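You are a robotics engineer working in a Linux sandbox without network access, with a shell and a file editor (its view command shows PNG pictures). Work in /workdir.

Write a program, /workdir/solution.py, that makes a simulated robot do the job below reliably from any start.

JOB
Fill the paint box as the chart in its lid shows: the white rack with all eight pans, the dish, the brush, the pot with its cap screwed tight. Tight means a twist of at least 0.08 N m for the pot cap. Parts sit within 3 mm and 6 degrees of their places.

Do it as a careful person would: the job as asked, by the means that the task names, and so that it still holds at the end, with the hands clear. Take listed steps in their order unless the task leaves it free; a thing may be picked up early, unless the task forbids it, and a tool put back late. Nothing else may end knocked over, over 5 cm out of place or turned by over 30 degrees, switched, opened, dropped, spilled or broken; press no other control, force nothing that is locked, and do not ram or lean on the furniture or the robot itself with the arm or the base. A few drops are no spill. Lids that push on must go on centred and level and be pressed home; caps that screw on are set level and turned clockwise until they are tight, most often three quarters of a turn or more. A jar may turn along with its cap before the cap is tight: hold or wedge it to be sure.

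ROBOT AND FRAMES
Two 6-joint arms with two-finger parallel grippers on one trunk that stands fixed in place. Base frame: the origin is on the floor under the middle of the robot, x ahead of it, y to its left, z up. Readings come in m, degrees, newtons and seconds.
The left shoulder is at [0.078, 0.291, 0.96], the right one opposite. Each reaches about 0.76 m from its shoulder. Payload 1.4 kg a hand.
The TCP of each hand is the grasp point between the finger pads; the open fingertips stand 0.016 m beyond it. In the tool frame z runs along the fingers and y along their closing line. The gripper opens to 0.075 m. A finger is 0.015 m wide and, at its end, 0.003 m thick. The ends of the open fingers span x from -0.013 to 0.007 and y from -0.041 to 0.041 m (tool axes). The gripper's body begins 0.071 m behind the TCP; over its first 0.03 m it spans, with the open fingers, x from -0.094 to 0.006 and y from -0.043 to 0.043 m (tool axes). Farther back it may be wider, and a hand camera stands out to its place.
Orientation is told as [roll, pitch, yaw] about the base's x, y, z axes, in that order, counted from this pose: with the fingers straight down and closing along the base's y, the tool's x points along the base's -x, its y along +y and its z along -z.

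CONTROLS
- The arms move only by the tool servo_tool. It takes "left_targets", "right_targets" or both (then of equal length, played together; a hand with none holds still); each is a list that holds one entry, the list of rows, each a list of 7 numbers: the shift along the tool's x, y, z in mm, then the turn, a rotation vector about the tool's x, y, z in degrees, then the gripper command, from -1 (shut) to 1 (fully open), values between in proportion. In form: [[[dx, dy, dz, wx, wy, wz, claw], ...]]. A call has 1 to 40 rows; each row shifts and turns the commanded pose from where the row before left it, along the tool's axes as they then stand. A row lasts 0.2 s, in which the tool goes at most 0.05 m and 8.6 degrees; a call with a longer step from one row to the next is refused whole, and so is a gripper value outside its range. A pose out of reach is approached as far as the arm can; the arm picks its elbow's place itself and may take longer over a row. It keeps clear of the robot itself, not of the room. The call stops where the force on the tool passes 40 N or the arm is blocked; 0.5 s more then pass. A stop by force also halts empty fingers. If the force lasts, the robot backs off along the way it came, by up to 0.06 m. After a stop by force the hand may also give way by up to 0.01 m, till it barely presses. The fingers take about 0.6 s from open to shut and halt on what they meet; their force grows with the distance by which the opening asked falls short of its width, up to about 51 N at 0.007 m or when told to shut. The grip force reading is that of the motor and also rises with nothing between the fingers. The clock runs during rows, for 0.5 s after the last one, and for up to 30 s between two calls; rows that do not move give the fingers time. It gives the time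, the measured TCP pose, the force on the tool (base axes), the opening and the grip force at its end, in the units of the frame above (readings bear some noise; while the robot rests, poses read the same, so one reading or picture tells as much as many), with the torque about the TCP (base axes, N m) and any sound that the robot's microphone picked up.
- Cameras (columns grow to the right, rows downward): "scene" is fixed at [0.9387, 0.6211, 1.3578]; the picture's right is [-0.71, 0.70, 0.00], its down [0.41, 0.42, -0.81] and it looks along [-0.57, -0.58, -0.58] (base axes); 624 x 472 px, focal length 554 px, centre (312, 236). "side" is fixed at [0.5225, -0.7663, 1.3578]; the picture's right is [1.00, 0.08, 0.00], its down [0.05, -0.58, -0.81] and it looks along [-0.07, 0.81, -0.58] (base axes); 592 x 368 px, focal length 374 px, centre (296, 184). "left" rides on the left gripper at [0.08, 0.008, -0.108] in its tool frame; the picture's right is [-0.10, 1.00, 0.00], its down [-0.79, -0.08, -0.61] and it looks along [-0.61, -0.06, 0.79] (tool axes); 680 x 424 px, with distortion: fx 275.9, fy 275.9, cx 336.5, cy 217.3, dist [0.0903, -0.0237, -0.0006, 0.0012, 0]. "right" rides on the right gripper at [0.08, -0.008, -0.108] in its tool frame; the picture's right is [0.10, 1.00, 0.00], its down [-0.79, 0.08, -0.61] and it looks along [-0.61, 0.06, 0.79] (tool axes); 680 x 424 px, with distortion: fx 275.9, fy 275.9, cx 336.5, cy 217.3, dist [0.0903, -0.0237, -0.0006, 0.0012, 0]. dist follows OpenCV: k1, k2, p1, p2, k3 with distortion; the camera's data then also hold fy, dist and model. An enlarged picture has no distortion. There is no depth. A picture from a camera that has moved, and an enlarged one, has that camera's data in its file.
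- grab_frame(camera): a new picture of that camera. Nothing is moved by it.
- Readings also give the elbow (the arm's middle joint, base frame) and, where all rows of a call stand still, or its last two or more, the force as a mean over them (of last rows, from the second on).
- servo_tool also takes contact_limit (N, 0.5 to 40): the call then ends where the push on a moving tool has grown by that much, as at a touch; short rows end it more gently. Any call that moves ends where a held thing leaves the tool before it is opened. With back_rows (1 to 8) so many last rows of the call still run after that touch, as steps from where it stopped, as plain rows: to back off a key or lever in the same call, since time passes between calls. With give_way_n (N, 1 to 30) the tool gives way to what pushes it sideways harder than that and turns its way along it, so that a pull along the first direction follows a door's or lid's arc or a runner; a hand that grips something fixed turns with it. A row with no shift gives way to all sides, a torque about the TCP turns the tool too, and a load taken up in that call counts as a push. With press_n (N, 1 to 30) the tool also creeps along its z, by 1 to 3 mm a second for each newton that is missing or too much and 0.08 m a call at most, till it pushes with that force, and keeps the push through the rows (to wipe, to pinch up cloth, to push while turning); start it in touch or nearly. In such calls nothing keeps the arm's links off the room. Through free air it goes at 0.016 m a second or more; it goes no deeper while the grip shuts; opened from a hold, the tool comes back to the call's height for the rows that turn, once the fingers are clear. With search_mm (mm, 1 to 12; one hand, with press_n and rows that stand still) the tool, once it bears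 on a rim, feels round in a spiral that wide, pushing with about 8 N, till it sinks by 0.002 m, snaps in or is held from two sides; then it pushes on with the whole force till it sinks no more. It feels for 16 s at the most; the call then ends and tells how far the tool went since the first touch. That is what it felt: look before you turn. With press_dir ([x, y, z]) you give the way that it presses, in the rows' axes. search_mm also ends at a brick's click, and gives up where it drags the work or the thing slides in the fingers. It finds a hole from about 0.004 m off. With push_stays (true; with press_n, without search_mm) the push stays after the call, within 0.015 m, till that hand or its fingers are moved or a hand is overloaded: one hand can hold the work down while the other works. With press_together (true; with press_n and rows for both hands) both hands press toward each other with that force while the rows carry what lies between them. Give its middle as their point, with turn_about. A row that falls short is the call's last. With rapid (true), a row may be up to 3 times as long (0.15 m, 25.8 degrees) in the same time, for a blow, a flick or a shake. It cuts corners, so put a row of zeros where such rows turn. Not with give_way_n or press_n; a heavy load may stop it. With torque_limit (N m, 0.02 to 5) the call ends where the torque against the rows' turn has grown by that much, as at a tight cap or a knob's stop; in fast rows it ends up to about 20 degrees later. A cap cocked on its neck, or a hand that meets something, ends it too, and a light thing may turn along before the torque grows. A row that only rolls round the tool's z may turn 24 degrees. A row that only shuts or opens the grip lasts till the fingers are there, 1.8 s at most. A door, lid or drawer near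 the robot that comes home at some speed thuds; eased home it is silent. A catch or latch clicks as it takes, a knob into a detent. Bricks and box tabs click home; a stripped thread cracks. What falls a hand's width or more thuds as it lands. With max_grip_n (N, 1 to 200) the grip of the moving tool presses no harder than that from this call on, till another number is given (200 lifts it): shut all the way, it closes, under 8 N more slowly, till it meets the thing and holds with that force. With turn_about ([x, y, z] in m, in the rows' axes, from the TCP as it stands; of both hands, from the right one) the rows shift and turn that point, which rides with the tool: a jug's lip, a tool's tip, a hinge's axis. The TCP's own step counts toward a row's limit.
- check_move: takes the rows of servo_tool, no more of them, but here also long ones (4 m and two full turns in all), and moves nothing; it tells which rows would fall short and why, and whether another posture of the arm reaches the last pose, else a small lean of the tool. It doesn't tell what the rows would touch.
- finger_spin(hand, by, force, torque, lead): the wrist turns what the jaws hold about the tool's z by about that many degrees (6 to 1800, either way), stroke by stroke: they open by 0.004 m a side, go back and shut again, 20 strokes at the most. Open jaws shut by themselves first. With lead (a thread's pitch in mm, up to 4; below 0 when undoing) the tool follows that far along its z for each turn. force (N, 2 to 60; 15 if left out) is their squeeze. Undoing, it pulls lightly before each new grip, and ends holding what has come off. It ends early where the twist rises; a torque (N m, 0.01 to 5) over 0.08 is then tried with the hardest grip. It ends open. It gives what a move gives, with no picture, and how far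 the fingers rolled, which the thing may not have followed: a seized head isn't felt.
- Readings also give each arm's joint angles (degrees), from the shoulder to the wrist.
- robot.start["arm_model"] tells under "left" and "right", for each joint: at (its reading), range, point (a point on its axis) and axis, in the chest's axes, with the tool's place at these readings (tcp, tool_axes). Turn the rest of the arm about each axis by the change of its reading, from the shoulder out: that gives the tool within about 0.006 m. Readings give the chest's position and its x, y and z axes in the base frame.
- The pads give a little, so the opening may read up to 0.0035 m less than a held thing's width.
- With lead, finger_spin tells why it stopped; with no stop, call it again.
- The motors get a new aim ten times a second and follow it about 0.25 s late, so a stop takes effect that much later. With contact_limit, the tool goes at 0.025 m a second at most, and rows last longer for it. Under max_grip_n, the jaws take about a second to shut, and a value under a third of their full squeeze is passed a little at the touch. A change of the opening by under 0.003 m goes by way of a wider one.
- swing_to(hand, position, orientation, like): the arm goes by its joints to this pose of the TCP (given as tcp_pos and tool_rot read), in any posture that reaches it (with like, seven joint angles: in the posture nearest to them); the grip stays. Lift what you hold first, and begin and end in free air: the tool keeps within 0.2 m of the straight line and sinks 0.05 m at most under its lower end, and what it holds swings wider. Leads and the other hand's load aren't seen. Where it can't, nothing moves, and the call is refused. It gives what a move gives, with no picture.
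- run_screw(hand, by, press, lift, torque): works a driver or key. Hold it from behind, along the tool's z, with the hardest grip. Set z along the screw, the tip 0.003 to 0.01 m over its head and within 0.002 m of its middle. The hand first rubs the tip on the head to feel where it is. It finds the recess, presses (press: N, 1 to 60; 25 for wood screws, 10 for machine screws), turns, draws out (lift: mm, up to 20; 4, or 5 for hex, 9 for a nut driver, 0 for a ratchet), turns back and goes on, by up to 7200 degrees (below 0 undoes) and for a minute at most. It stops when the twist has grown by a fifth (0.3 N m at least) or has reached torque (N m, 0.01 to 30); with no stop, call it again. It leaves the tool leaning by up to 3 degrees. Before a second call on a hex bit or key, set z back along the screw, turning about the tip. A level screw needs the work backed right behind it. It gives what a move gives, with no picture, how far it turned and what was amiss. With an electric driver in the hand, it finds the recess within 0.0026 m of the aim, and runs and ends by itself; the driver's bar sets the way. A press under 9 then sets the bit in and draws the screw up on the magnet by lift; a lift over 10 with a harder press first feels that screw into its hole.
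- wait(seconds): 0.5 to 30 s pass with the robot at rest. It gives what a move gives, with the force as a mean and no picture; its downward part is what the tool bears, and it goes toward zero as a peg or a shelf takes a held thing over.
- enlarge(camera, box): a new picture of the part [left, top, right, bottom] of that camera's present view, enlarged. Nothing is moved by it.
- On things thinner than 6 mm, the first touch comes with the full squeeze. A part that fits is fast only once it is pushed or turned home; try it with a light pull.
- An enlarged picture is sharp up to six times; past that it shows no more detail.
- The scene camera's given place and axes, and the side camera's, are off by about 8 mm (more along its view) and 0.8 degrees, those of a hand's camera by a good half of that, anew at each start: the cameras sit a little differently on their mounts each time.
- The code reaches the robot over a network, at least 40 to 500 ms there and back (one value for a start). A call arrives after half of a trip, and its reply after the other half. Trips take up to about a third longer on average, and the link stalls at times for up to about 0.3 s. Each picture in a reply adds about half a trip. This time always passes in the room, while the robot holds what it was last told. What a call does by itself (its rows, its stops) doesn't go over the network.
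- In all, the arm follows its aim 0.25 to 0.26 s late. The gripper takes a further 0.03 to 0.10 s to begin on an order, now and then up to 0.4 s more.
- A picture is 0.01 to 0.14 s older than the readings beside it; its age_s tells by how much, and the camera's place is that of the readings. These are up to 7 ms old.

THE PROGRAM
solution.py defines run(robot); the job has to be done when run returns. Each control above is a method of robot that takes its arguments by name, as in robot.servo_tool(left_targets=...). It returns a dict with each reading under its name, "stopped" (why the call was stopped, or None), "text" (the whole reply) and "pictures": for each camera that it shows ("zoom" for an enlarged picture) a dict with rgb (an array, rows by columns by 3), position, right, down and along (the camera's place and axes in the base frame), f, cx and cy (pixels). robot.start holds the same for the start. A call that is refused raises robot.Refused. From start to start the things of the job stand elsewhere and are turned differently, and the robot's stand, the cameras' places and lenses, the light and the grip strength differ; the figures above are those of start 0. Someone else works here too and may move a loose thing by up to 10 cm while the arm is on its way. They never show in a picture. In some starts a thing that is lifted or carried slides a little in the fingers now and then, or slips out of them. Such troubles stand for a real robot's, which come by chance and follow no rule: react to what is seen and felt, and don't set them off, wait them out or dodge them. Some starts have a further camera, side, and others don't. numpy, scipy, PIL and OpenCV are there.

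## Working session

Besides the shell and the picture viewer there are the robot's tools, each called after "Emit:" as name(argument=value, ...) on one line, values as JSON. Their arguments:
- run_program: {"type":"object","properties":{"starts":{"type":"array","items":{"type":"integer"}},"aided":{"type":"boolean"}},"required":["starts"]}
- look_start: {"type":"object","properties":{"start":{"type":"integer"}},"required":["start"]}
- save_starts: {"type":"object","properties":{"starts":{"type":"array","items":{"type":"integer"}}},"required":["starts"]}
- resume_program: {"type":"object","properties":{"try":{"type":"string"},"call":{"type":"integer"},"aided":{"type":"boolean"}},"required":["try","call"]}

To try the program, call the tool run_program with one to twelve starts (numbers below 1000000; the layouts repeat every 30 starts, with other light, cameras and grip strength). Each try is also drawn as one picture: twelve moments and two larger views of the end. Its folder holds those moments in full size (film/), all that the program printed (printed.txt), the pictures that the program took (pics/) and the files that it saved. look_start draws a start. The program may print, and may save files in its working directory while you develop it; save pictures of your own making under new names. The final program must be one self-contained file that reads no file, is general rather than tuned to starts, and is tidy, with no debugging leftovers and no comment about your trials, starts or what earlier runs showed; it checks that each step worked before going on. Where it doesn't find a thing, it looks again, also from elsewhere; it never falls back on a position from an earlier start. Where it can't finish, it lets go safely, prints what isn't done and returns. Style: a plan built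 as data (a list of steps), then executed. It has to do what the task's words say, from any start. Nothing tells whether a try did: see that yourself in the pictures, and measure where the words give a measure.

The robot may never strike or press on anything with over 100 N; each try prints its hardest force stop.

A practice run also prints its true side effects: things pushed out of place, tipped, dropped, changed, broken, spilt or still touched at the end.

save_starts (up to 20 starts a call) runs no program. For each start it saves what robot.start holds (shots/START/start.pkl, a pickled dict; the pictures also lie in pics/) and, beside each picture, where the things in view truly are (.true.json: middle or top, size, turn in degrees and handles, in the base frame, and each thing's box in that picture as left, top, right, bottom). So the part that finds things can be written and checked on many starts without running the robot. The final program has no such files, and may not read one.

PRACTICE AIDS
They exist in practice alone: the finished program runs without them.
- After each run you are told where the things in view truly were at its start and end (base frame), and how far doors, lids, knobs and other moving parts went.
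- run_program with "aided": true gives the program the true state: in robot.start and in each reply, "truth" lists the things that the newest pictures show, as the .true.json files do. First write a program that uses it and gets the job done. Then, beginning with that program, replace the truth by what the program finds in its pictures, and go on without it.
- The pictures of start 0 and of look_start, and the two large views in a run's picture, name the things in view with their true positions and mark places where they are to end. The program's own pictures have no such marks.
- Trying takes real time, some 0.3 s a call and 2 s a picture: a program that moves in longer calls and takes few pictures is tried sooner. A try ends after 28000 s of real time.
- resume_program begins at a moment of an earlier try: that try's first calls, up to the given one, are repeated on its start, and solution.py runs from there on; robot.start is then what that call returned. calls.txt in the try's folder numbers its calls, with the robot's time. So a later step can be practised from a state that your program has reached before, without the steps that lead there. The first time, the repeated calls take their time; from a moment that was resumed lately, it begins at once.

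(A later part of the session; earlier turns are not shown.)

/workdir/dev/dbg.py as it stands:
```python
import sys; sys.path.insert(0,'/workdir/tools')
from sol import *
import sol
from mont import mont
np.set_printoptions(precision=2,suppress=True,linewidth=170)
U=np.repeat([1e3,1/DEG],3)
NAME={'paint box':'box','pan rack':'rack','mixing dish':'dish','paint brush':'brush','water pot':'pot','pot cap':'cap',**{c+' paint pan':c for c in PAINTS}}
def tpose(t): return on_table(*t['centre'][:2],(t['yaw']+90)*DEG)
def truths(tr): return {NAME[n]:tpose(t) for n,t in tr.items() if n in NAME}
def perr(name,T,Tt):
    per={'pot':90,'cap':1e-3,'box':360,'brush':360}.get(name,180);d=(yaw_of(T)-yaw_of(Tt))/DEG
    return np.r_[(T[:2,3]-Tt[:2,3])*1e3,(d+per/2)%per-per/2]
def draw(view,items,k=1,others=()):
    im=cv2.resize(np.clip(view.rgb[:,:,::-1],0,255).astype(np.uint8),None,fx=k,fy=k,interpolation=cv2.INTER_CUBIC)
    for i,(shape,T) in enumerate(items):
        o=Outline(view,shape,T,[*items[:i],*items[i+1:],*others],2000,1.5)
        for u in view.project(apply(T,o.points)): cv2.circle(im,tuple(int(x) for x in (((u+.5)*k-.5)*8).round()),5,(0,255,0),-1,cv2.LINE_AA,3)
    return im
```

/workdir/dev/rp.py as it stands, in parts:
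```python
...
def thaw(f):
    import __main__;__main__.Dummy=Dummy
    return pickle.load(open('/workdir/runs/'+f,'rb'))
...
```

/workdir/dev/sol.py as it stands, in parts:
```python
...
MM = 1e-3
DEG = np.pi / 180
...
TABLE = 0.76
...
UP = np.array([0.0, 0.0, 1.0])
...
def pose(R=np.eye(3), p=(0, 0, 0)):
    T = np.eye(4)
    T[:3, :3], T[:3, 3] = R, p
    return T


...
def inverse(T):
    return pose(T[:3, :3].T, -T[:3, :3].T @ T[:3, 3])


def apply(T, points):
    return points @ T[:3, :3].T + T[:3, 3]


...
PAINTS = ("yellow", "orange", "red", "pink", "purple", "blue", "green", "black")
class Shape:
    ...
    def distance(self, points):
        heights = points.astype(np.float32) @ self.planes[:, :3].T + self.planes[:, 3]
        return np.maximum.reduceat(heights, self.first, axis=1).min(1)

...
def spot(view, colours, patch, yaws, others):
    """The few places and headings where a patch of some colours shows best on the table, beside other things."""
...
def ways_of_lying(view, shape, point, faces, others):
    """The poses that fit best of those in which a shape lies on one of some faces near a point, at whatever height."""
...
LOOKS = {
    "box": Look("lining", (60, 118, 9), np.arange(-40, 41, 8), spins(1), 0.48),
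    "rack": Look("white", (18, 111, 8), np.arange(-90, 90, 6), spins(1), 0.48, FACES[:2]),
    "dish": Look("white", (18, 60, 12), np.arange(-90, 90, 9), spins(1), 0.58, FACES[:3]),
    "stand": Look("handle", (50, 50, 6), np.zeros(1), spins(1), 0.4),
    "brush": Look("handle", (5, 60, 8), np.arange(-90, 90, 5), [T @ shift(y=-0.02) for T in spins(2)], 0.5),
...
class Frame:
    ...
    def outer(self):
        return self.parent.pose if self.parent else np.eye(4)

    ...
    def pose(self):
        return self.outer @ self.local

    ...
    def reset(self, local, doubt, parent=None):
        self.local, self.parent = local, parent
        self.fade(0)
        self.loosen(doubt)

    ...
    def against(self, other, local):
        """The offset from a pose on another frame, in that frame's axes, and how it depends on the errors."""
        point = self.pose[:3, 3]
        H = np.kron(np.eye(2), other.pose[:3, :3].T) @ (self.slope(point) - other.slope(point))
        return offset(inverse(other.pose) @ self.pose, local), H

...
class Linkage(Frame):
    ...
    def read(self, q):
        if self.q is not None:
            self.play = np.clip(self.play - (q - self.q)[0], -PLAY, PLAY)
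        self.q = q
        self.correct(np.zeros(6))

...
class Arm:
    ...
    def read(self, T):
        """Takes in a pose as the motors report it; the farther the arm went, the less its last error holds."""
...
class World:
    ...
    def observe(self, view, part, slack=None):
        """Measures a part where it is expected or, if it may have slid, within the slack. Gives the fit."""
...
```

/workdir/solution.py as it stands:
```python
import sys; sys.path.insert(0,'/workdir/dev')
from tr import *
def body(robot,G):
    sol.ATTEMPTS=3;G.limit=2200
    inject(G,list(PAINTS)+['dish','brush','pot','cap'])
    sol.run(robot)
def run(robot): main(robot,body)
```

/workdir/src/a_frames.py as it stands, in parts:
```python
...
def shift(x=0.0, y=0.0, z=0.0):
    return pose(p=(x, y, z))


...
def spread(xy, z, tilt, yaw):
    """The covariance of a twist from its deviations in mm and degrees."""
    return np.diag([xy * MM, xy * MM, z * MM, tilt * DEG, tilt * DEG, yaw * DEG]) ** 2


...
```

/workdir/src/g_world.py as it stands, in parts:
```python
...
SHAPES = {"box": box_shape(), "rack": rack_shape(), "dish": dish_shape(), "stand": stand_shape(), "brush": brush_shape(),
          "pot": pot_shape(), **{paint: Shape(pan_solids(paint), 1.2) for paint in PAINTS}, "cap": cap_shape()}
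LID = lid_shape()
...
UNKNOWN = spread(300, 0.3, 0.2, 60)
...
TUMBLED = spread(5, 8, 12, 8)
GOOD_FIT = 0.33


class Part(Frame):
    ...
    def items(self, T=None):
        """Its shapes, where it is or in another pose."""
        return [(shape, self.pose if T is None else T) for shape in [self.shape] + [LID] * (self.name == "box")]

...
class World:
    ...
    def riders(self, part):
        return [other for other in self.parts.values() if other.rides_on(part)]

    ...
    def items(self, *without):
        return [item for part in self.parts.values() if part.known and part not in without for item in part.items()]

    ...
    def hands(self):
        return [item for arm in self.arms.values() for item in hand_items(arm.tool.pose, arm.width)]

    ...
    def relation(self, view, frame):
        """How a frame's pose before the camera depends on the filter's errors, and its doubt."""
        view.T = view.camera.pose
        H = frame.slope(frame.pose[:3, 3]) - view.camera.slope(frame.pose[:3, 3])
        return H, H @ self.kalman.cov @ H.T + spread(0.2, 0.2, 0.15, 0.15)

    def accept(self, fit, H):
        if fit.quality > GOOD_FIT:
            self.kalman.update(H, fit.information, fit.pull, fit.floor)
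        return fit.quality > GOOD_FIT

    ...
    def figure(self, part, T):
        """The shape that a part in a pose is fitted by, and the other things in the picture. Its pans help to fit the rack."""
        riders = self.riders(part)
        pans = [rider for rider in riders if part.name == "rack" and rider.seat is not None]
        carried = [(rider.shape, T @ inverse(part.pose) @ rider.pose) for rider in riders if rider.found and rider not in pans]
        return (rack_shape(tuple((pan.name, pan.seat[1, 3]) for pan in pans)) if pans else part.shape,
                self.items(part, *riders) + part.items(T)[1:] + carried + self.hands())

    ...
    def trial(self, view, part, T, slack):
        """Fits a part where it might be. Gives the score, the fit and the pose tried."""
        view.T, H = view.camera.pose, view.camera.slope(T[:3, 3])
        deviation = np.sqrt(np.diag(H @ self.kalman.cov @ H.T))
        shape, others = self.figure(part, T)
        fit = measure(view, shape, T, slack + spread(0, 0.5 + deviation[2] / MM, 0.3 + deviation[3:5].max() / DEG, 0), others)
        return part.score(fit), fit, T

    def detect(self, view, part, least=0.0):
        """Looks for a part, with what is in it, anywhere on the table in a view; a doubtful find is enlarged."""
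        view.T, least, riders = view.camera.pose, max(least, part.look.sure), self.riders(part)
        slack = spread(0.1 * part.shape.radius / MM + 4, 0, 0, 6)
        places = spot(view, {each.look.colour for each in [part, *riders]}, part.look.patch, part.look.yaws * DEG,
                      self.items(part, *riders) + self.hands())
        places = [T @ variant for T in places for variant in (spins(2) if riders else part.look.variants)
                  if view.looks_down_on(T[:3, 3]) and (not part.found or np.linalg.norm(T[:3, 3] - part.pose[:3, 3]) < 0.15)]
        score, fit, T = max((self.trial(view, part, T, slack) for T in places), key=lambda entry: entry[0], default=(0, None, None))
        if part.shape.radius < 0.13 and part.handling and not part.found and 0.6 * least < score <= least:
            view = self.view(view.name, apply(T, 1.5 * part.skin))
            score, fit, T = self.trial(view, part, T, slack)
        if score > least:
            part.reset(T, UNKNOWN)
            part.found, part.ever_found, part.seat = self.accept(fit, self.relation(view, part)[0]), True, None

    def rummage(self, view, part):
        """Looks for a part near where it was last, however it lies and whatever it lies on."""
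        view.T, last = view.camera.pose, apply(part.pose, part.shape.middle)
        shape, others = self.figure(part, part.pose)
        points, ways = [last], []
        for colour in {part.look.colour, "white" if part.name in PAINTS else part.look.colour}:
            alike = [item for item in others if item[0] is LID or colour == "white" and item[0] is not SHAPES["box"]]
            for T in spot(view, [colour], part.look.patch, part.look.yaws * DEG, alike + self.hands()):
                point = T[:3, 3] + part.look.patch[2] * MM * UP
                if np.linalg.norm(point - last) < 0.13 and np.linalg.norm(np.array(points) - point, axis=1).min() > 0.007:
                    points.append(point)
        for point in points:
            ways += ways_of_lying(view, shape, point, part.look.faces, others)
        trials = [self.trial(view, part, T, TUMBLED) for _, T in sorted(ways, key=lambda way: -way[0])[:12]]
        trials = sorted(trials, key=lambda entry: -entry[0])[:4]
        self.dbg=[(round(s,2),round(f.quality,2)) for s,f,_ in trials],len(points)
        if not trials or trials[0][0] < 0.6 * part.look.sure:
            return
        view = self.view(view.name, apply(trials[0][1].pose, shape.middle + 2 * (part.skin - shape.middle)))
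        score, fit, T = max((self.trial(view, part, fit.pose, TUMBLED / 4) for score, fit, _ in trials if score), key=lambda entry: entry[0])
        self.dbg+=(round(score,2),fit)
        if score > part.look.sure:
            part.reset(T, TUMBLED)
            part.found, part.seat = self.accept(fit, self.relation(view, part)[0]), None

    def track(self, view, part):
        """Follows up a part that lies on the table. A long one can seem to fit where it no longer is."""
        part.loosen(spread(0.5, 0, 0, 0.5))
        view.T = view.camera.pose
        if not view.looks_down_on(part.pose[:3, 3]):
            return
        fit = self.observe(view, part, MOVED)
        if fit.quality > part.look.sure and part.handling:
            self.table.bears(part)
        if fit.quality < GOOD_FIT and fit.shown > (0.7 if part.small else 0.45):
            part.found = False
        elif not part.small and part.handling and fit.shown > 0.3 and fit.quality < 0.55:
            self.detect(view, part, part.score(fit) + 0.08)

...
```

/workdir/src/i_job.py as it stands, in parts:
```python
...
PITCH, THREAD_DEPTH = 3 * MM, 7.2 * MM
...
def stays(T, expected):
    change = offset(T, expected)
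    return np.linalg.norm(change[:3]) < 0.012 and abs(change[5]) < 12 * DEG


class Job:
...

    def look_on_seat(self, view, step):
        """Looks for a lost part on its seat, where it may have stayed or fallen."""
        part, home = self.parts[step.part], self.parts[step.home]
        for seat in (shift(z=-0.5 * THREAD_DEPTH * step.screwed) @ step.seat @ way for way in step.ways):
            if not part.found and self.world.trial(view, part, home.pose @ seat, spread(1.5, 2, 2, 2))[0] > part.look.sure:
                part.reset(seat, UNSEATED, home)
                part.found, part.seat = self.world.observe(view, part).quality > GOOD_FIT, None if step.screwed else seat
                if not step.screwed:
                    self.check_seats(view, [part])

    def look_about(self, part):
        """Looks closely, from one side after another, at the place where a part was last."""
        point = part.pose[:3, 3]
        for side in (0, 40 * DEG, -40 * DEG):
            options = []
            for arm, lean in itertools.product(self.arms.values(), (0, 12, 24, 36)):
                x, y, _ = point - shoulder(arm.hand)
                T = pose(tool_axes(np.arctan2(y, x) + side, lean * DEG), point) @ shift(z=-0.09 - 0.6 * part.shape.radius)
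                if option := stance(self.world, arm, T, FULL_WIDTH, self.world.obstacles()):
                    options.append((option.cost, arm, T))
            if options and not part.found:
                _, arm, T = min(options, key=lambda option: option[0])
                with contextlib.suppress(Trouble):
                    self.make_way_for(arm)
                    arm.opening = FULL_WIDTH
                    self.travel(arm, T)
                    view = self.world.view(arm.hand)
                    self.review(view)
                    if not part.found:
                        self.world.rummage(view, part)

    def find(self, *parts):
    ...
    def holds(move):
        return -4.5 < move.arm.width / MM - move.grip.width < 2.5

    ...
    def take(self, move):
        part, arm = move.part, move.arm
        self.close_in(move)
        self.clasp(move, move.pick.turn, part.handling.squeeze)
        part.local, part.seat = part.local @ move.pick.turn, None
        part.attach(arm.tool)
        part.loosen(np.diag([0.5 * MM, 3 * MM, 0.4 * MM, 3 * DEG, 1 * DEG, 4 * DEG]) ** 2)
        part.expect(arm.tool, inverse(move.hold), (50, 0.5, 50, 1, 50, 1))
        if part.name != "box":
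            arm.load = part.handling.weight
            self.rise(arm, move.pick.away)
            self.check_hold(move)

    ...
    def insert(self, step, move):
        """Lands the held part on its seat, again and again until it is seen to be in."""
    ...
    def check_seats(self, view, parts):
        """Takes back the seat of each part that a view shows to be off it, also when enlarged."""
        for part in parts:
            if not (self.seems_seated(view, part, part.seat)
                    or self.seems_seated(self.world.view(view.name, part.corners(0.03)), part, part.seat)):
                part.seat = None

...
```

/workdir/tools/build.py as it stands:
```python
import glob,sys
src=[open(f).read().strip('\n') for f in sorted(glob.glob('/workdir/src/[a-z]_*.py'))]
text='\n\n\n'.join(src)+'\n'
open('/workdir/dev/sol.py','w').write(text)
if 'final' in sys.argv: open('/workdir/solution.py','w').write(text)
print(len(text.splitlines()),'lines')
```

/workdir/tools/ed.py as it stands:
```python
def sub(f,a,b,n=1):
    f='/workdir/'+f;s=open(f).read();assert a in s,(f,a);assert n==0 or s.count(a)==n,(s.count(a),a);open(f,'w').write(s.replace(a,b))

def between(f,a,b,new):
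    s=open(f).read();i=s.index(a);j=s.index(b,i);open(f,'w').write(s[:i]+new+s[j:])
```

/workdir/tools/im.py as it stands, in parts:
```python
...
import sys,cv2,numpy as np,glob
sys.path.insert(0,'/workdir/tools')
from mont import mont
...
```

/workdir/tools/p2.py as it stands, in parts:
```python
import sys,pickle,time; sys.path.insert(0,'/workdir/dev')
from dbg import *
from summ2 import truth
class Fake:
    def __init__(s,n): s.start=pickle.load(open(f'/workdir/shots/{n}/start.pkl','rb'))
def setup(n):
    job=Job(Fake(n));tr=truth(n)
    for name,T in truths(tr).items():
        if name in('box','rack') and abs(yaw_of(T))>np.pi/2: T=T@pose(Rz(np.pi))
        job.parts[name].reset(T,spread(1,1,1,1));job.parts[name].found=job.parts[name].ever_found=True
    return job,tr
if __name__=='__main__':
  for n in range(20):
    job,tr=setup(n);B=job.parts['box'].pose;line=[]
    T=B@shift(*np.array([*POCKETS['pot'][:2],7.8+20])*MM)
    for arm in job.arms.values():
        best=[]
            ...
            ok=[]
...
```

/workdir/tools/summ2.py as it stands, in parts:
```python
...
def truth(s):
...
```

```bash
cd /workdir; cp -r src src_old5; cat > /tmp/e.py <<'E'
import sys; sys.path.insert(0,'/workdir/tools')
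from ed import *
f='/workdir/src/g_world.py'
between(f,'    def rummage(self, view, part):','    def track(self, view, part):','''    def rummage(self, view, part):
        """Guesses how a part lies near where it was last, on whichever face and on whatever."""
        view.T, last = view.camera.pose, apply(part.pose, part.shape.middle)
        shape, others = self.figure(part, part.pose)
        points, guesses = [last], []
        for colour in {part.look.colour, "white" if part.name in PAINTS else part.look.colour}:
            alike = [item for item in others if item[0] is LID or colour == "white" and item[0] is not SHAPES["box"]]
            for T in spot(view, [colour], part.look.patch, part.look.yaws * DEG, alike + self.hands()):
                point = T[:3, 3] + part.look.patch[2] * MM * UP
                if np.linalg.norm(point - last) < 0.13 and np.linalg.norm(np.array(points) - point, axis=1).min() > 0.007:
                    points.append(point)
        ways = [way for point in points for way in ways_of_lying(view, shape, point, part.look.faces, others)]
        for _, T in sorted(ways, key=lambda way: -way[0])[:14]:
            score, fit, _ = self.trial(view, part, T, TUMBLED)
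            if score > 0.6 * part.look.sure:
                ray = np.r_[fit.pose[:3, 3] - view.eye, 0, 0, 0]
                guesses.append(Guess(score + 0.1 * (fit.pose[2, 2] > 0.8), fit.pose, TUMBLED / 4 + 0.04 ** 2 * np.outer(ray, ray)))
        return sorted(guesses, key=lambda guess: -guess.score)[:6]

    def bear_out(self, view, part, guesses):
        """Takes the best guess from other views that fits this one as well, enlarged."""
        view = self.view(view.name, np.vstack([apply(guess.pose, 1.5 * part.skin) for guess in guesses]))
        trials = [(guess, *self.trial(view, part, guess.pose, guess.doubt)[:2]) for guess in guesses]
        trials = [(guess.score + score, guess, fit) for guess, score, fit in trials if score > part.look.sure and self.has_room(part, fit.pose)]
        if trials:
            _, guess, fit = max(trials, key=lambda entry: entry[0])
            part.reset(guess.pose, guess.doubt)
            part.found, part.seat = self.accept(fit, self.relation(view, part)[0]), None

    def has_room(self, part, T):
        """Whether a part in a pose keeps out of the table and the other parts, give or take a few millimetres."""
        points = np.pad(apply(T, part.skin), ((0, 0), (0, 1)), constant_values=MM)
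        sunk = [np.percentile(shape.distance(apply(inverse(place), points[:, :3])), 3) for shape, place in self.items(part, *self.riders(part))]
        return min(sunk, default=0) > -2 * MM and points[:, 2].min() > TABLE - 10 * MM

''')
sub(f,'GOOD_FIT = 0.33\n','GOOD_FIT = 0.33\nGuess = namedtuple("Guess", "score pose doubt")\n')
sub(f,'''        if score > least:
            part.reset(T, UNKNOWN)''','''        if score > least and (part.name == "box" or self.has_room(part, fit.pose)):
            part.reset(T, UNKNOWN)''')
f='/workdir/src/i_job.py'
sub(f,'''        point = part.pose[:3, 3]
        for side in (0, 40 * DEG, -40 * DEG):''','''        point, guesses = part.pose[:3, 3], []
        for side in (0, 40 * DEG, -40 * DEG):''')
sub(f,'''                    if not part.found:
                        self.world.rummage(view, part)
''','''                    if guesses and not part.found:
                        self.world.bear_out(view, part, guesses)
                    if not part.found:
                        guesses += self.world.rummage(view, part)
''')
E
python /tmp/e.py; python tools/build.py; cat dev/rp.py; cd runs; for f in 022_start*/case*.pkl; do echo -n "$f "; done | tr ' ' '\n' | awk -F/ '{a[$1]=a[$1]" "substr($2,5,4)} END{for(k in a) print k, a[k]}'; grep -h "rummage" 022_start6*/trace.txt | cut -c1-100 | awk '{print $1,$4,$(NF-6),$(NF-4)}' | tr '\n' ';'
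```

```text
2173 lines
"""replay a run up to a call, pickle the job"""
import sys,os; sys.path.insert(0,'/workdir/dev')
from dbg import *
from rec import *
class Halt(BaseException): pass
class Dummy:
    Refused=Replay.Refused
def replay(run,call):
    R=Replay(run);box={}
    o=sol.choose_move
    def cm(*a):
        if R.i>=call: raise Halt()
        return o(*a)
    sol.choose_move=cm
    job=Job(R);sol.ATTEMPTS=3
    try:
        job.carry_out()
    except Halt: pass
    sol.choose_move=o
    freeze(job,job.plan,R.start,R.truth,f'/workdir/runs/{run}/job{R.i}.pkl')
def freeze(job,plan,start,truth,f):
    d=Dummy();d.start=start;d.truth=truth;keep=job.world.robot;job.world.robot=d
    for a in job.arms.values(): a.robot=d
    pickle.dump((job,plan),open(f,'wb'))
    job.world.robot=keep
    for a in job.arms.values(): a.robot=keep
def thaw(f):
    import __main__;__main__.Dummy=Dummy
    return pickle.load(open('/workdir/runs/'+f,'rb'))
if __name__=='__main__': replay(sys.argv[1],int(sys.argv[2]))
022_start70  0243 0409 0411 0413 0422 0424 0426 0435 0437 0439 0448 0450 0452 0461 0463 0465 0474 0476 0478 0487 0489 0491 0500 0502 0504 0513 0515 0517 0526 0528 0530 0539 0541 0543 0552 0554 0556 0565 0567 0569 0578 0580 0582 0591 0593 0595 0604 0606 0608 0617 0619 0621 0630 0632 0634 0643 0645 0647 0668 0670 0681 0683 0685 0714 0716 0718 0793 0795 0797 0806 0808 0810 0819 0821 0823 0832 0834 0836 0845 0847 0849
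022_start63  0287 0290 0292 0331 0333 0335 0685 0687 0689 0718 0720 0722
022_start64  0113 0115 0117 0146 0148 0150 0386 0388 0390 0417 0419 0421 0503 0506 0509 0542 0545 0548 0580 0583 0586 0619 0622 0625 0658 0661 0664 0671 0674 0677 0709 0712 0715 0746 0749 0752 0784 0787 0790 0822 0825 0828 0860 0863 0866 0898 0901 0904 0937 0940 0943 0949 0952 0955
[287 black 0.775 90;[290 black 0.775 90;[292 black 0.775 90;[331 black 0.775 90;[333 black 0.775 90;[335 black 0.775 90;[685 black 0.775 90;[687 black 0.775 90;[689 black 0.775 90;[718 black 0.775 90;[720 black 0.775 90;[722 black 0.775 90;[113 blue 0.768 180;[115 blue 0.768 180;[117 blue 0.768 180;[146 blue 0.768 180;[148 blue 0.768 180;[150 blue 0.768 180;[386 brush 0.790 165;[388 brush 0.790 165;[390 brush 0.790 165;[417 brush 0.790 165;[419 brush 0.790 165;[421 brush 0.790 165;[503 cap 0.792 0;[506 cap 0.792 0;[509 cap 0.792 0;[542 cap 0.792 0;[545 cap 0.792 0;[548 cap 0.792 0;[580 cap 0.792 0;[583 cap 0.792 0;[586 cap 0.792 0;[619 cap 0.792 0;[622 cap 0.792 0;[625 cap 0.792 0;[658 cap 0.792 0;[661 cap 0.792 0;[664 cap 0.792 0;[671 cap 0.792 0;[674 cap 0.792 0;[677 cap 0.792 0;[709 cap 0.792 0;[712 cap 0.792 0;[715 cap 0.792 0;[746 cap 0.792 0;[749 cap 0.792 0;[752 cap 0.792 0;[784 cap 0.792 0;[787 cap 0.792 0;[790 cap 0.792 0;[822 cap 0.792 0;[825 cap 0.792 0;[828 cap 0.792 0;[860 cap 0.792 0;[863 cap 0.792 0;[866 cap 0.792 0;[898 cap 0.792 0;[901 cap 0.792 0;[904 cap 0.792 0;[937 cap 0.792 0;[940 cap 0.792 0;[943 cap 0.792 0;[949 cap 0.792 0;[952 cap 0.792 0;[955 cap 0.792 0;Traceback (most recent call last):
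  File "/tmp/e.py", line 40, in <module>
    sub(f,'GOOD_FIT = 0.33\n','GOOD_FIT = 0.33\nGuess = namedtuple("Guess", "score pose doubt")\n')
    ~~~^^^^^^^^^^^^^^^^^^^^^^^^^^^^^^^^^^^^^^^^^^^^^^^^^^^^^^^^^^^^^^^^^^^^^^^^^^^^^^^^^^^^^^^^^^^^
  File "/workdir/tools/ed.py", line 2, in sub
    f='/workdir/'+f;s=open(f).read();assert a in s,(f,a);assert n==0 or s.count(a)==n,(s.count(a),a);open(f,'w').write(s.replace(a,b))
                      ~~~~^^^
FileNotFoundError: [Errno 2] No such file or directory: '/workdir//workdir/src/g_world.py'
```

```bash
cd /workdir; cat tools/ed.py; grep -c bear_out src/g_world.py; sed -i "s#'/workdir/src/#'src/#g" /tmp/e.py; cp src_old5/g_world.py src/; python /tmp/e.py; python tools/build.py
cat > tools/u1.py <<'E'
"""rummage on saved cases: RUN n n n"""
import sys,glob,time,os; sys.path.insert(0,'/workdir/dev')
from rp import *
INV={b:a for a,b in NAME.items()}
ims=[]
for spec in sys.argv[1:]:
    run,*ns=spec.split(',');guesses=[]
    for n in ns:
        job,plan=thaw(f'022_start{run}/case{int(n):04d}.pkl');w=job.world;view,part=job.case;part.look=LOOKS[part.name]
        for p in w.parts.values(): p.shape=SHAPES[p.name]
        w.view=lambda *a:view
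        t0=time.time();t=w.robot.truth[INV[part.name]]
        if guesses: w.bear_out(view,part,guesses)
        if part.found: break
        guesses+=w.rummage(view,part)
    T=part.pose
    print(spec,n,part.name,part.found,len(guesses),'err',((apply(T,part.shape.middle)-t['centre'])*1e3).round(),'tilt %.0f/%d'%(np.arccos(np.clip(T[2,2],-1,1))/DEG,t['tilt']),'%.0fs'%(time.time()-t0),flush=True)
E
cd runs; python ../tools/u1.py 63,287,290,292 63,331,333,335 63,685,687,689 64,113,115,117 64,146,148,150 64,386,388,390 64,503,506,509 64,542,545,548 & python ../tools/u1.py 70,409,411,413 70,422,424,426 70,435,437,439 70,681,683,685 70,714,716,718 70,793,795,797 64,417,419,421 64,671,674,677; wait
```

```text
def sub(f,a,b,n=1):
    f='/workdir/'+f;s=open(f).read();assert a in s,(f,a);assert n==0 or s.count(a)==n,(s.count(a),a);open(f,'w').write(s.replace(a,b))

def between(f,a,b,new):
    s=open(f).read();i=s.index(a);j=s.index(b,i);open(f,'w').write(s[:i]+new+s[j:])
1
2176 lines
63,287,290,292 290 black True 6 err [-3.  5. -0.] tilt 90/90 1s
70,409,411,413 411 pot True 6 err [-1.  1.  0.] tilt 1/0 2s
63,331,333,335 333 black True 6 err [-3.  5. -0.] tilt 90/90 1s
70,422,424,426 424 pot True 6 err [-2.  1.  0.] tilt 0/0 2s
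70,435,437,439 437 pot True 6 err [-2.  1.  0.] tilt 0/0 1s
63,685,687,689 687 black True 6 err [-3.  5. -0.] tilt 90/90 2s
70,681,683,685 685 cap False 0 err [890. 288. 760.] tilt 0/0 2s
64,113,115,117 115 blue True 6 err [10.  1. -1.] tilt 178/180 1s
70,714,716,718 718 cap False 0 err [890. 288. 760.] tilt 0/0 2s
64,146,148,150 148 blue True 6 err [ 7. -0. -1.] tilt 179/180 1s
70,793,795,797 795 pot True 6 err [-2.  2.  0.] tilt 1/0 2s
64,386,388,390 388 brush True 6 err [ 6. -2. -2.] tilt 0/165 2s
64,503,506,509 506 cap True 6 err [ 6. -2. -1.] tilt 0/0 1s
64,417,419,421 419 brush True 6 err [ 5. -2. -1.] tilt 1/165 2s
64,542,545,548 545 cap True 6 err [19. -1. -9.] tilt 14/0 1s
64,671,674,677 674 cap True 6 err [ 5. -2. -1.] tilt 0/0 0s
```

```bash
cd /workdir; cat > /tmp/e.py <<'E'
import sys; sys.path.insert(0,'/workdir/tools')
from ed import *
f='src/i_job.py'
between(f,'    def look_on_seat(self, view, step):','    def look_about(self, part):','''    def look_on_seat(self, view, step):
        """Looks for a lost part on its seat, where it may have stayed or fallen; a find has to hold when enlarged."""
        part, home = self.parts[step.part], self.parts[step.home]

        def fits(view, seat):
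            return self.world.trial(view, part, home.pose @ seat, spread(1.5, 2, 2, 2))[0] > part.look.sure

        for seat in (shift(z=-0.5 * THREAD_DEPTH * step.screwed) @ step.seat @ way for way in step.ways):
            if not part.found and fits(view, seat) and fits(near := self.world.view(view.name, apply(home.pose @ seat, 2 * part.skin)), seat):
                part.reset(seat, UNSEATED, home)
                part.found, part.seat = self.world.observe(near, part).quality > GOOD_FIT, None if step.screwed else seat
                if not step.screwed:
                    self.check_seats(near, [part])

''')
sub(f,'''        part, arm = move.part, move.arm
        for put_down in (self.put_aside, self.lower):
            with contextlib.suppress(Trouble):
                if part.held and self.holds(move) and part.name != "box":
''','''        part, arm = move.part, move.arm
        on_neck = any(step.screwed and step.part == part.name and stays(part.pose, self.parts[step.home].pose @ step.seat, np.pi) for step in self.plan)
        for put_down in (self.put_aside, self.lower):
            with contextlib.suppress(Trouble):
                if part.held and self.holds(move) and part.name != "box" and not on_neck:
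''')
E
grep -n "stays(" src/*.py; sed -n 1,174p src/a_frames.py
```

```text
src/i_job.py:32:def stays(T, expected):
src/i_job.py:168:        return part.known and stays(part.pose, expected)
src/i_job.py:252:            if home.known and stays(home.pose, expected):
"""Fills the paint box as the chart in its lid shows.

The parts are found by colour and measured by fitting their edges to the pictures. One Kalman
filter holds the places of the parts together with the errors of the arms and the cameras. The job
is a list of steps (see make_plan); each is carried out, looked at, and repeated if it did not hold.
Lengths are in metres, except in the tables of shapes and grips, which are in millimetres.
"""
import contextlib
import functools
import heapq
import itertools
from collections import Counter, namedtuple

import cv2
import numpy as np
from scipy.optimize import linear_sum_assignment
from scipy.spatial import ConvexHull
from scipy.spatial.transform import Rotation

MM = 1e-3
DEG = np.pi / 180
UNITS = np.repeat([MM, DEG], 3)
TABLE = 0.76
SIDE = {"left": 1, "right": -1}
UP = np.array([0.0, 0.0, 1.0])


class Trouble(Exception):
    """A step could not be carried out as planned."""


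# ---------------------------------------------------------------- poses and the arms' kinematics

DOWN = np.diag([-1.0, 1.0, -1.0])
LIMITS = np.array([[-148, 173], [-88, 118], [2, 175], [-88, 88], [2, 178], [-118, 118]]) * DEG
UPPER_ARM, FOREARM, FOREARM_BEND = 0.264, np.hypot(0.245, 0.06), np.arctan2(0.245, 0.06)
WRIST_TO_TCP = np.array([0.1663, 0.0, -0.044])
HAND_MIDDLE, HAND_WEIGHT = np.array([-0.04, 0, -0.125]), 12.0
WRIST_GIVE, PLAY = np.array([0, 0, 0, 0.65, 0.6, 0]) * DEG, 0.13 * DEG


def turn(vector):
    return cv2.Rodrigues(np.asarray(vector, float))[0]


def turn_vector(R):
    return Rotation.from_matrix(R).as_rotvec()


def Rx(a):
    return np.array([[1, 0, 0], [0, np.cos(a), -np.sin(a)], [0, np.sin(a), np.cos(a)]])


def Ry(a):
    return np.array([[np.cos(a), 0, np.sin(a)], [0, 1, 0], [-np.sin(a), 0, np.cos(a)]])


def Rz(a):
    return np.array([[np.cos(a), -np.sin(a), 0], [np.sin(a), np.cos(a), 0], [0, 0, 1]])


def pose(R=np.eye(3), p=(0, 0, 0)):
    T = np.eye(4)
    T[:3, :3], T[:3, 3] = R, p
    return T


def shift(x=0.0, y=0.0, z=0.0):
    return pose(p=(x, y, z))


def on_table(x, y, yaw):
    return pose(Rz(yaw), (x, y, TABLE))


def yaw_of(T):
    return np.arctan2(T[1, 0], T[0, 0])


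def inverse(T):
    return pose(T[:3, :3].T, -T[:3, :3].T @ T[:3, 3])


def apply(T, points):
    return points @ T[:3, :3].T + T[:3, 3]


def nudge(T, twist):
    """T shifted, and turned about its own origin, along the outer axes."""
    return pose(turn(twist[3:]) @ T[:3, :3], T[:3, 3] + twist[:3])


def offset(T, origin):
    """The twist that nudges origin to T."""
    return np.r_[T[:3, 3] - origin[:3, 3], turn_vector(T[:3, :3] @ origin[:3, :3].T)]


def lever(arm):
    """Carries a twist over to a point that lies `arm` from its pivot."""
    A = np.eye(6)
    A[:3, 3:] = np.cross(arm, np.eye(3))
    return A


def spread(xy, z, tilt, yaw):
    """The covariance of a twist from its deviations in mm and degrees."""
    return np.diag([xy * MM, xy * MM, z * MM, tilt * DEG, tilt * DEG, yaw * DEG]) ** 2


def deviations(twist, doubt):
    return np.sqrt(twist @ np.linalg.solve(doubt, twist))


def tool_axes(heading, lean):
    """Fingers down, leaning towards the heading, and closing across it."""
    return Rz(heading) @ Ry(-lean) @ DOWN


def shoulder(hand):
    return np.array([0.06, 0.3 * SIDE[hand], 0.96])


def links(hand, q):
    """The frames of the six joints and of the TCP."""
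    s = SIDE[hand]
    steps = (pose(Rz(-s * q[0]), shoulder(hand)), pose(Ry(q[1]), (0.02, 0, 0)),
             pose(Ry(q[2] - np.pi / 2), (0, 0, UPPER_ARM)), pose(Ry(q[3]), (0.245, 0, 0.06)),
             pose(Rz(s * (q[4] - np.pi / 2)), (0.074, 0, 0)), pose(Rx(-s * q[5])),
             pose(Ry(np.pi / 2), WRIST_TO_TCP))
    return np.array(list(itertools.accumulate(steps, np.matmul)))


def forward(hand, q):
    return links(hand, q)[-1]


def jacobian(hand, q, point):
    """The twist at a point of the hand for a turn of each joint."""
    F, s = links(hand, q), SIDE[hand]
    axes = np.array([-s * F[0, :3, 2], F[1, :3, 1], F[2, :3, 1], F[3, :3, 1], s * F[4, :3, 2], -s * F[5, :3, 0]])
    return np.vstack([np.cross(axes, point - F[:6, :3, 3]).T, axes.T])


def burden(hand, q):
    """The torque of the hand's weight on each joint."""
    return jacobian(hand, q, apply(forward(hand, q), HAND_MIDDLE))[2] * -HAND_WEIGHT


def joints(hand, T):
    """The joint angles for a pose of the TCP, or None if it is too far."""
    s = SIDE[hand]
    R = T[:3, :3] @ Ry(-np.pi / 2)
    wrist = T[:3, 3] - R @ WRIST_TO_TCP - shoulder(hand)
    heading = np.arctan2(wrist[1], wrist[0])
    R = Rz(-heading) @ R
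    yaw, pitch = np.arcsin(np.clip(R[1, 0], -1, 1)), np.arctan2(-R[2, 0], R[0, 0])
    R = Rz(-yaw) @ Ry(-pitch) @ R
    out, up = np.hypot(*wrist[:2]) - 0.02 - 0.074 * np.cos(pitch), wrist[2] + 0.074 * np.sin(pitch)
    cosine = (out ** 2 + up ** 2 - UPPER_ARM ** 2 - FOREARM ** 2) / (2 * UPPER_ARM * FOREARM)
    if abs(cosine) > 1:
        return None
    bend = np.arccos(cosine)
    lift = np.arctan2(out, up) - np.arctan2(FOREARM * np.sin(bend), UPPER_ARM + FOREARM * cosine)
    elbow = bend - FOREARM_BEND + np.pi / 2
    return np.array([-s * heading, lift, elbow, pitch - lift - elbow + np.pi / 2,
                     np.pi / 2 + s * yaw, -s * np.arctan2(R[2, 1], R[1, 1])])


def room(q):
    """What a posture keeps from the joints' stops, in degrees, and from the stretched arm, in 2 mm."""
    if q is None:
        return -1.0
    slack = (UPPER_ARM + FOREARM) * (1 - np.cos((q[2] + FOREARM_BEND - np.pi / 2) / 2))
    return min((q - LIMITS[:, 0]).min() / DEG, (LIMITS[:, 1] - q).min() / DEG, slack / (2 * MM) - 1)
```

```bash
cd /workdir; python - <<'E'
s=open('/tmp/e.py').read()
s=s.replace('''        on_neck = any(step.screwed and step.part == part.name and stays(part.pose, self.parts[step.home].pose @ step.seat, np.pi) for step in self.plan)
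''','''        on_neck = any(np.linalg.norm(part.against(self.parts[step.home], step.seat)[0][:3]) < 4 * MM
                      for step in self.plan if step.screwed and step.part == part.name)
''')
open('/tmp/e.py','w').write(s)
E
python /tmp/e.py; python tools/build.py; cat tools/p3.py; ls shots | head -40; cat tools/p4.py | head -30
```

```text
2182 lines
import sys,pickle,time; sys.path.insert(0,'/workdir/dev')
from p2 import *
def lean(m): return np.arccos(-m.hold[2,2])/DEG*np.sign(LEANS[m.grasp%len(LEANS)]+1e-6)
def fake_table(job):
    w=job.world;bx=job.parts['box'].pose[0,3]
    for p in job.parts.values():
        if p.found: w.table.bears(p)
    w.table.covered[:]=(TABLE_CELLS[...,0]>bx+.04)&(np.abs(TABLE_CELLS[...,1]-job.parts['box'].pose[1,3])>.21)
def simulate(job,only=None):
    w=job.world;w.table.grazed_by=lambda p:False;line='';fake_table(job);job.plan=make_plan(PAINTS);worst=0
    while step:=job.next_step():
        part,home=job.parts[step.part],job.parts[step.home]
        if part.found and (only is None or step.part in only):
            try:
                for k in range(6):
                    m=choose_move(w,part,step,job.grudges)
                    line+=' %s:%s%.0f/%.0f%s(%.0f)'%(m.part.name[:3],m.arm.hand[0],m.grip.width,lean(m),'s%.0f'%(m.place.sweep/DEG) if m.place.sweep else '',m.cost)
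                    if m.spot is None: break
                    line+='@%.2f,%.2f'%tuple(m.spot[:2,3])+(str((offset(m.spot,m.part.pose)/UNITS)[[0,1,5]].round()) if m.part.name=='box' else '');m.part.reset(m.spot,spread(1,1,1,1))
            except Trouble as t:
                line+=' **%s**'%t;job.failures[step.part]+=2;continue
        part.reset(step.seat,spread(1,1,1,1),home);part.found=part.ever_found=True;part.seat=step.seat
    return line
if __name__=='__main__':
  for n in map(int,sys.argv[1:]) if len(sys.argv)>1 else range(20):
    job,tr=setup(n);t0=time.time();print(n,simulate(job),'%.0fs'%(time.time()-t0),flush=True)
0
1
10
11
12
13
14
15
16
17
18
19
2
3
4
5
6
7
8
9
import sys; sys.path.insert(0,'/workdir/dev')
from p2 import *
def scan(job,part,headings,width,tips,offs=(0,),rolls=(0,),gap=4):
    obst=job.parts['box'].items();res=[]
    for arm in job.arms.values():
        for h,lean,o,r in itertools.product(headings,range(-48,61,3),offs,rolls):
            R=Rz(h*DEG)@Rx(r*DEG)@Ry(-lean*DEG)@DOWN
            X=part.pose@pose(R,(*(-(R@PAD)+Rz(h*DEG)@[o*MM,0,0])[:2],tips*MM-(TIP_CORNERS@R[2]).min()))
            q=arm.posture(X)
            if room(q)>0:
                c=clearance(arm.body(q,(width+2*gap)*MM),obst)*1e3
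                res.append((min(c,room(q)),c,room(q),arm.hand[0],h,round(h+yaw_of(part.pose)/DEG),lean,o,r))
    res.sort(reverse=True)
    return ' | '.join('c%.1f r%.1f %s h%d(%d) l%d o%d r%d'%x[1:] for x in res[:3])
for n,name in [(0,'pot'),(1,'pot'),(18,'pot'),(19,'pot'),(5,'pot'),(6,'pot'),(9,'cap'),(16,'cap'),(18,'cap'),(3,'cap'),(12,'dish')]:
    job,tr=setup(n);p=job.parts[name];L=inverse(job.parts['box'].pose)@p.pose
    print(n,name,'at',(p.pose[:2,3]*1e3).round(),'in box',(L[:2,3]*1e3).round(),round(yaw_of(L)/DEG))
    if name=='pot':
        print('   body',scan(job,p,(0,90,180,270),40,11,(0,-8,-14)))
        print('   neck',scan(job,p,range(0,360,5),29,21.5))
    if name=='cap': print('   cap',scan(job,p,range(0,360,5),37,4,(0,-3)))
    if name=='dish': print('   dish',scan(job,p,(90,270),36,8,(0,-20,-40,-50)))
```

```bash
cd /workdir; cat dev/p2.py | head -40; (python tools/p3.py 0 1 2 3 4 5 6 7 8 9 > /tmp/p3a.txt &  python tools/p3.py 10 11 12 13 14 15 16 17 18 19 > /tmp/p3b.txt; wait); cat /tmp/p3a.txt /tmp/p3b.txt | cut -c1-420
```

```text
0  pin:l30/-10(9) pur:l30/0(7) red:l19/16(5) blu:l19/16(7) ora:l19/16(5) gre:l19/16(7) yel:l19/24(5) bla:l30/0(7) rac:l11/42(11) dis:r46/24(6) bru:r12/0(4) box:r7/16(21)@0.51,0.00[-45.  30.  10.] pot:r29/46(13) cap:r37/30s105(8) 15s
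1  pin:l19/42(18) pur:l19/42(10) red:l19/30(10) blu:l19/30(8) ora:l19/30(10) gre:l19/36(8) yel:l19/30(10) bla:l19/36(8) rac:l11/30(16)@0.48,-0.00 rac:r11/36(9) dis:r46/30(7) bru:r12/8(5) **no way to bring the pot to its place** **no way to bring the pot to its place** **no way to bring the pot to its place** **no way to bring the cap to its place** **no way to bring the cap to its place** **no way to bring the cap to
2  pin:l30/0(4) pur:l30/0(4) red:l30/0(4) blu:l19/8(4) ora:l30/8(5) gre:l30/8(4) yel:l30/0(4) bla:l30/8(4) rac:l23/0(7)@0.41,0.03 rac:r23/8(4) dis:r46/24(6) bru:r12/0(3) pot:r40/8(3) cap:r37/8s120(5) 15s
3  pin:l19/42(17) pur:l19/42(9) red:l19/24(7) blu:l19/24(5) ora:l19/24(7) gre:l19/24(6) yel:l19/24(8) bla:l19/24(6) rac:l11/46(12) dis:r46/16(5) bru:r12/8(4) pot:r40/30(7) cap:r37/42s90(11) 7s
4  pin:l30/0(4) pur:l30/0(3) red:l19/0(4) blu:l30/0(3) ora:l19/8(3) gre:l30/0(3) yel:l19/8(3) bla:l19/8(3) rac:l11/24(6) dis:r46/8(4) bru:r12/0(3) pot:l40/8(3) cap:r37/30s105(9) 13s
5  pin:l19/42(18) pur:l19/36(10) red:l19/24(10) blu:l19/30(8) ora:l19/24(9) gre:l19/36(9) yel:l19/24(9) bla:l19/36(9) rac:l11/30(16)@0.47,-0.00 rac:r11/36(9) dis:r36/24(10)@0.48,-0.21 dis:r46/24(6) bru:r12/8(5) pot:r40/50(12) cap:r37/36s75(10) 9s
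6  pin:l30/8(4) pur:l30/16(5) red:l19/8(4) blu:l30/16(5) ora:l19/8(4) gre:l30/24(6) yel:l19/8(4) bla:l19/30(8) rac:r11/36(8) dis:r46/8(3) bru:r12/0(3) pot:r40/30(6) cap:r37/8s120(5) 13s
7  pin:l19/42(19) pur:l19/36(10) red:l19/30(10) blu:l19/30(7) ora:l19/30(10) gre:l19/46(13) yel:l19/30(10) bla:l30/16(12)@0.48,0.18 bla:l19/36(8) rac:l11/30(19)@0.50,0.12 rac:r11/46(13) dis:r46/36(8) bru:r12/8(5) pot:l40/36(9) cap:l37/42s75(12) 11s
8  pin:l30/0(4) pur:l30/0(4) red:l30/0(4) blu:l19/8(3) ora:l30/0(4) gre:l19/8(4) yel:l30/8(4) bla:l19/8(4) rac:l23/0(10)@0.39,0.09 rac:r11/30(7) dis:r46/36(7) bru:r12/0(4) pot:l40/16(5) cap:r37/24s75(8) 13s
9  pin:l30/0(6) pur:l30/-10(6) red:l30/0(5) blu:l19/24(5) ora:l30/0(5) gre:l19/24(6) yel:l30/0(5) bla:l19/24(6) rac:l11/16(10)@0.41,-0.00 rac:r23/16(5) dis:r46/8(4) bru:r12/0(3) pot:r40/16(4) box:r7/8(22)@0.46,-0.12[-45.  15. -10.] cap:r37/-38(16)@0.42,-0.27 cap:r37/8s120(6) 31s
10  pin:l19/42(18) pur:l19/42(10) red:l19/24(10) blu:l19/30(7) ora:l19/30(10) gre:l19/30(7) yel:l19/30(10) bla:l19/30(7) rac:l11/24(17)@0.47,0.09 rac:r11/42(11) dis:r46/30(8) bru:r12/8(5) pot:l40/36(8) cap:r37/42s60(12) 11s
11  pin:l30/0(3) pur:l30/8(4) red:l19/8(3) blu:l30/8(4) ora:l19/8(3) gre:l30/16(4) yel:l19/8(4) bla:l30/24(5) rac:l23/8(7)@0.36,0.03 rac:r23/8(4) dis:r46/8(3) bru:r12/0(3) pot:r40/8(3) cap:r37/16s120(6) 16s
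12  pin:l19/42(17) pur:l19/36(10) red:l19/24(9) blu:l19/30(7) ora:l19/24(10) gre:l19/30(9) yel:l30/42(16)@0.48,0.18 yel:l19/24(9) bla:l19/36(8) rac:l11/30(15)@0.47,-0.03 rac:r11/36(9) dis:r36/46(19) bru:r12/8(5) pot:r40/36(8) cap:r37/36s75(11) 9s
13  pin:l30/0(4) pur:l30/0(4) red:l30/0(4) blu:l30/0(4) ora:l19/8(4) gre:l30/0(4) yel:l19/8(4) bla:l30/42(11) rac:l11/24(7) dis:r36/24(6) bru:r12/8(4) pot:l40/36(8) cap:l37/16s120(6) 14s
14  pin:l19/42(16) pur:l19/36(9) red:l19/24(8) blu:l19/30(7) ora:l19/24(8) gre:l19/30(8) yel:l19/24(8) bla:l19/36(8) rac:l11/24(12)@0.44,-0.00 rac:r11/24(6) dis:r46/16(5) bru:r12/0(4) pot:r40/16(5) cap:r37/24s105(7) 11s
15  pin:l30/0(4) pur:l30/0(4) red:l19/16(4) blu:l30/0(4) ora:l19/16(4) gre:l30/-10(5) yel:l19/16(4) bla:l30/16(6) rac:l11/30(7) dis:r46/36(8) bru:r12/0(4) pot:l40/30(7) cap:l37/16s120(6) 13s
16  pin:l30/8(4) pur:l30/0(4) red:l30/8(5) blu:l19/8(4) ora:l30/8(5) gre:l19/16(5) yel:l30/16(5) bla:l19/8(4) rac:l11/24(7) dis:r36/30(7) bru:r12/8(4) pot:l40/8(4) box:r7/16(15)@0.47,0.08[-30.  60.  10.] cap:r37/36s75(11) 18s
17  pin:l30/0(4) pur:l30/0(4) red:l19/8(3) blu:l19/8(3) ora:l19/8(3) gre:l19/8(4) yel:l30/0(3) bla:l30/0(4) rac:l11/24(6) dis:r46/8(4) bru:r12/0(3) pot:r40/16(5) cap:r37/16s120(6) 14s
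18  pin:l30/42(10) pur:l30/30(8) red:l30/16(5) blu:l30/36(8) ora:r19/8(8)@0.42,-0.03 ora:l30/16(5) gre:l19/36(9) yel:l30/8(5) bla:l30/42(11) rac:r11/46(11) dis:r46/16(4) bru:r12/0(4) pot:r29/30(10) cap:r37/42s120(11) 9s
19  pin:r30/8(7)@0.41,0.06 pin:l30/0(4) pur:l30/0(4) red:l30/0(4) blu:l19/16(5) ora:l30/0(4) gre:l19/8(4) yel:l30/0(4) bla:l19/8(4) rac:l23/8(7)@0.35,-0.00 rac:r23/8(4) dis:r46/8(3) bru:r12/0(3) pot:r29/-10(11) cap:r37/8s120(6) 15scat: dev/p2.py: No such file or directory
```

Emit:
look_start(start=1)

```text
clock: 0.0
left_tcp_pos: [0.2735, 0.4426, 0.9949]
left_tool_rot: [0.6, 0.8, 0.2]
left_wrist_force: [-0.2, -0.4, 0.0]
left_torque: [0.04, 0.01, -0.04]
left_width: 0.0749
left_grip_force: 0.1
left_joint angles: [-28.6, 5.3, 0.0, 95.8, 79.4, 90.9, -28.3]
left_elbow: [0.0999, 0.3211, 1.2235]
right_tcp_pos: [0.3353, -0.2077, 0.9773]
right_tool_rot: [0.7, -0.3, 0.1]
right_wrist_force: [-0.7, -0.3, -0.6]
right_torque: [0.01, 0.02, -0.01]
right_width: 0.075
right_grip_force: 0.0
right_joint angles: [15.9, 12.8, 0.0, 90.9, 75.8, 89.5, 15.7]
right_elbow: [0.1338, -0.2803, 1.2175]
chest position: [0.0, -0.0001, 0.9599]
chest axes: [[1.0, -0.0002, 0.0], [0.0002, 1.0, 0.0], [0.0, 0.0, 1.0]]
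pictures: runs/023_start1/pics/000_scene.png, runs/023_start1/pics/000_right.png, runs/023_start1/pics/000_left.png, runs/023_start1/pics/000_side.png
```

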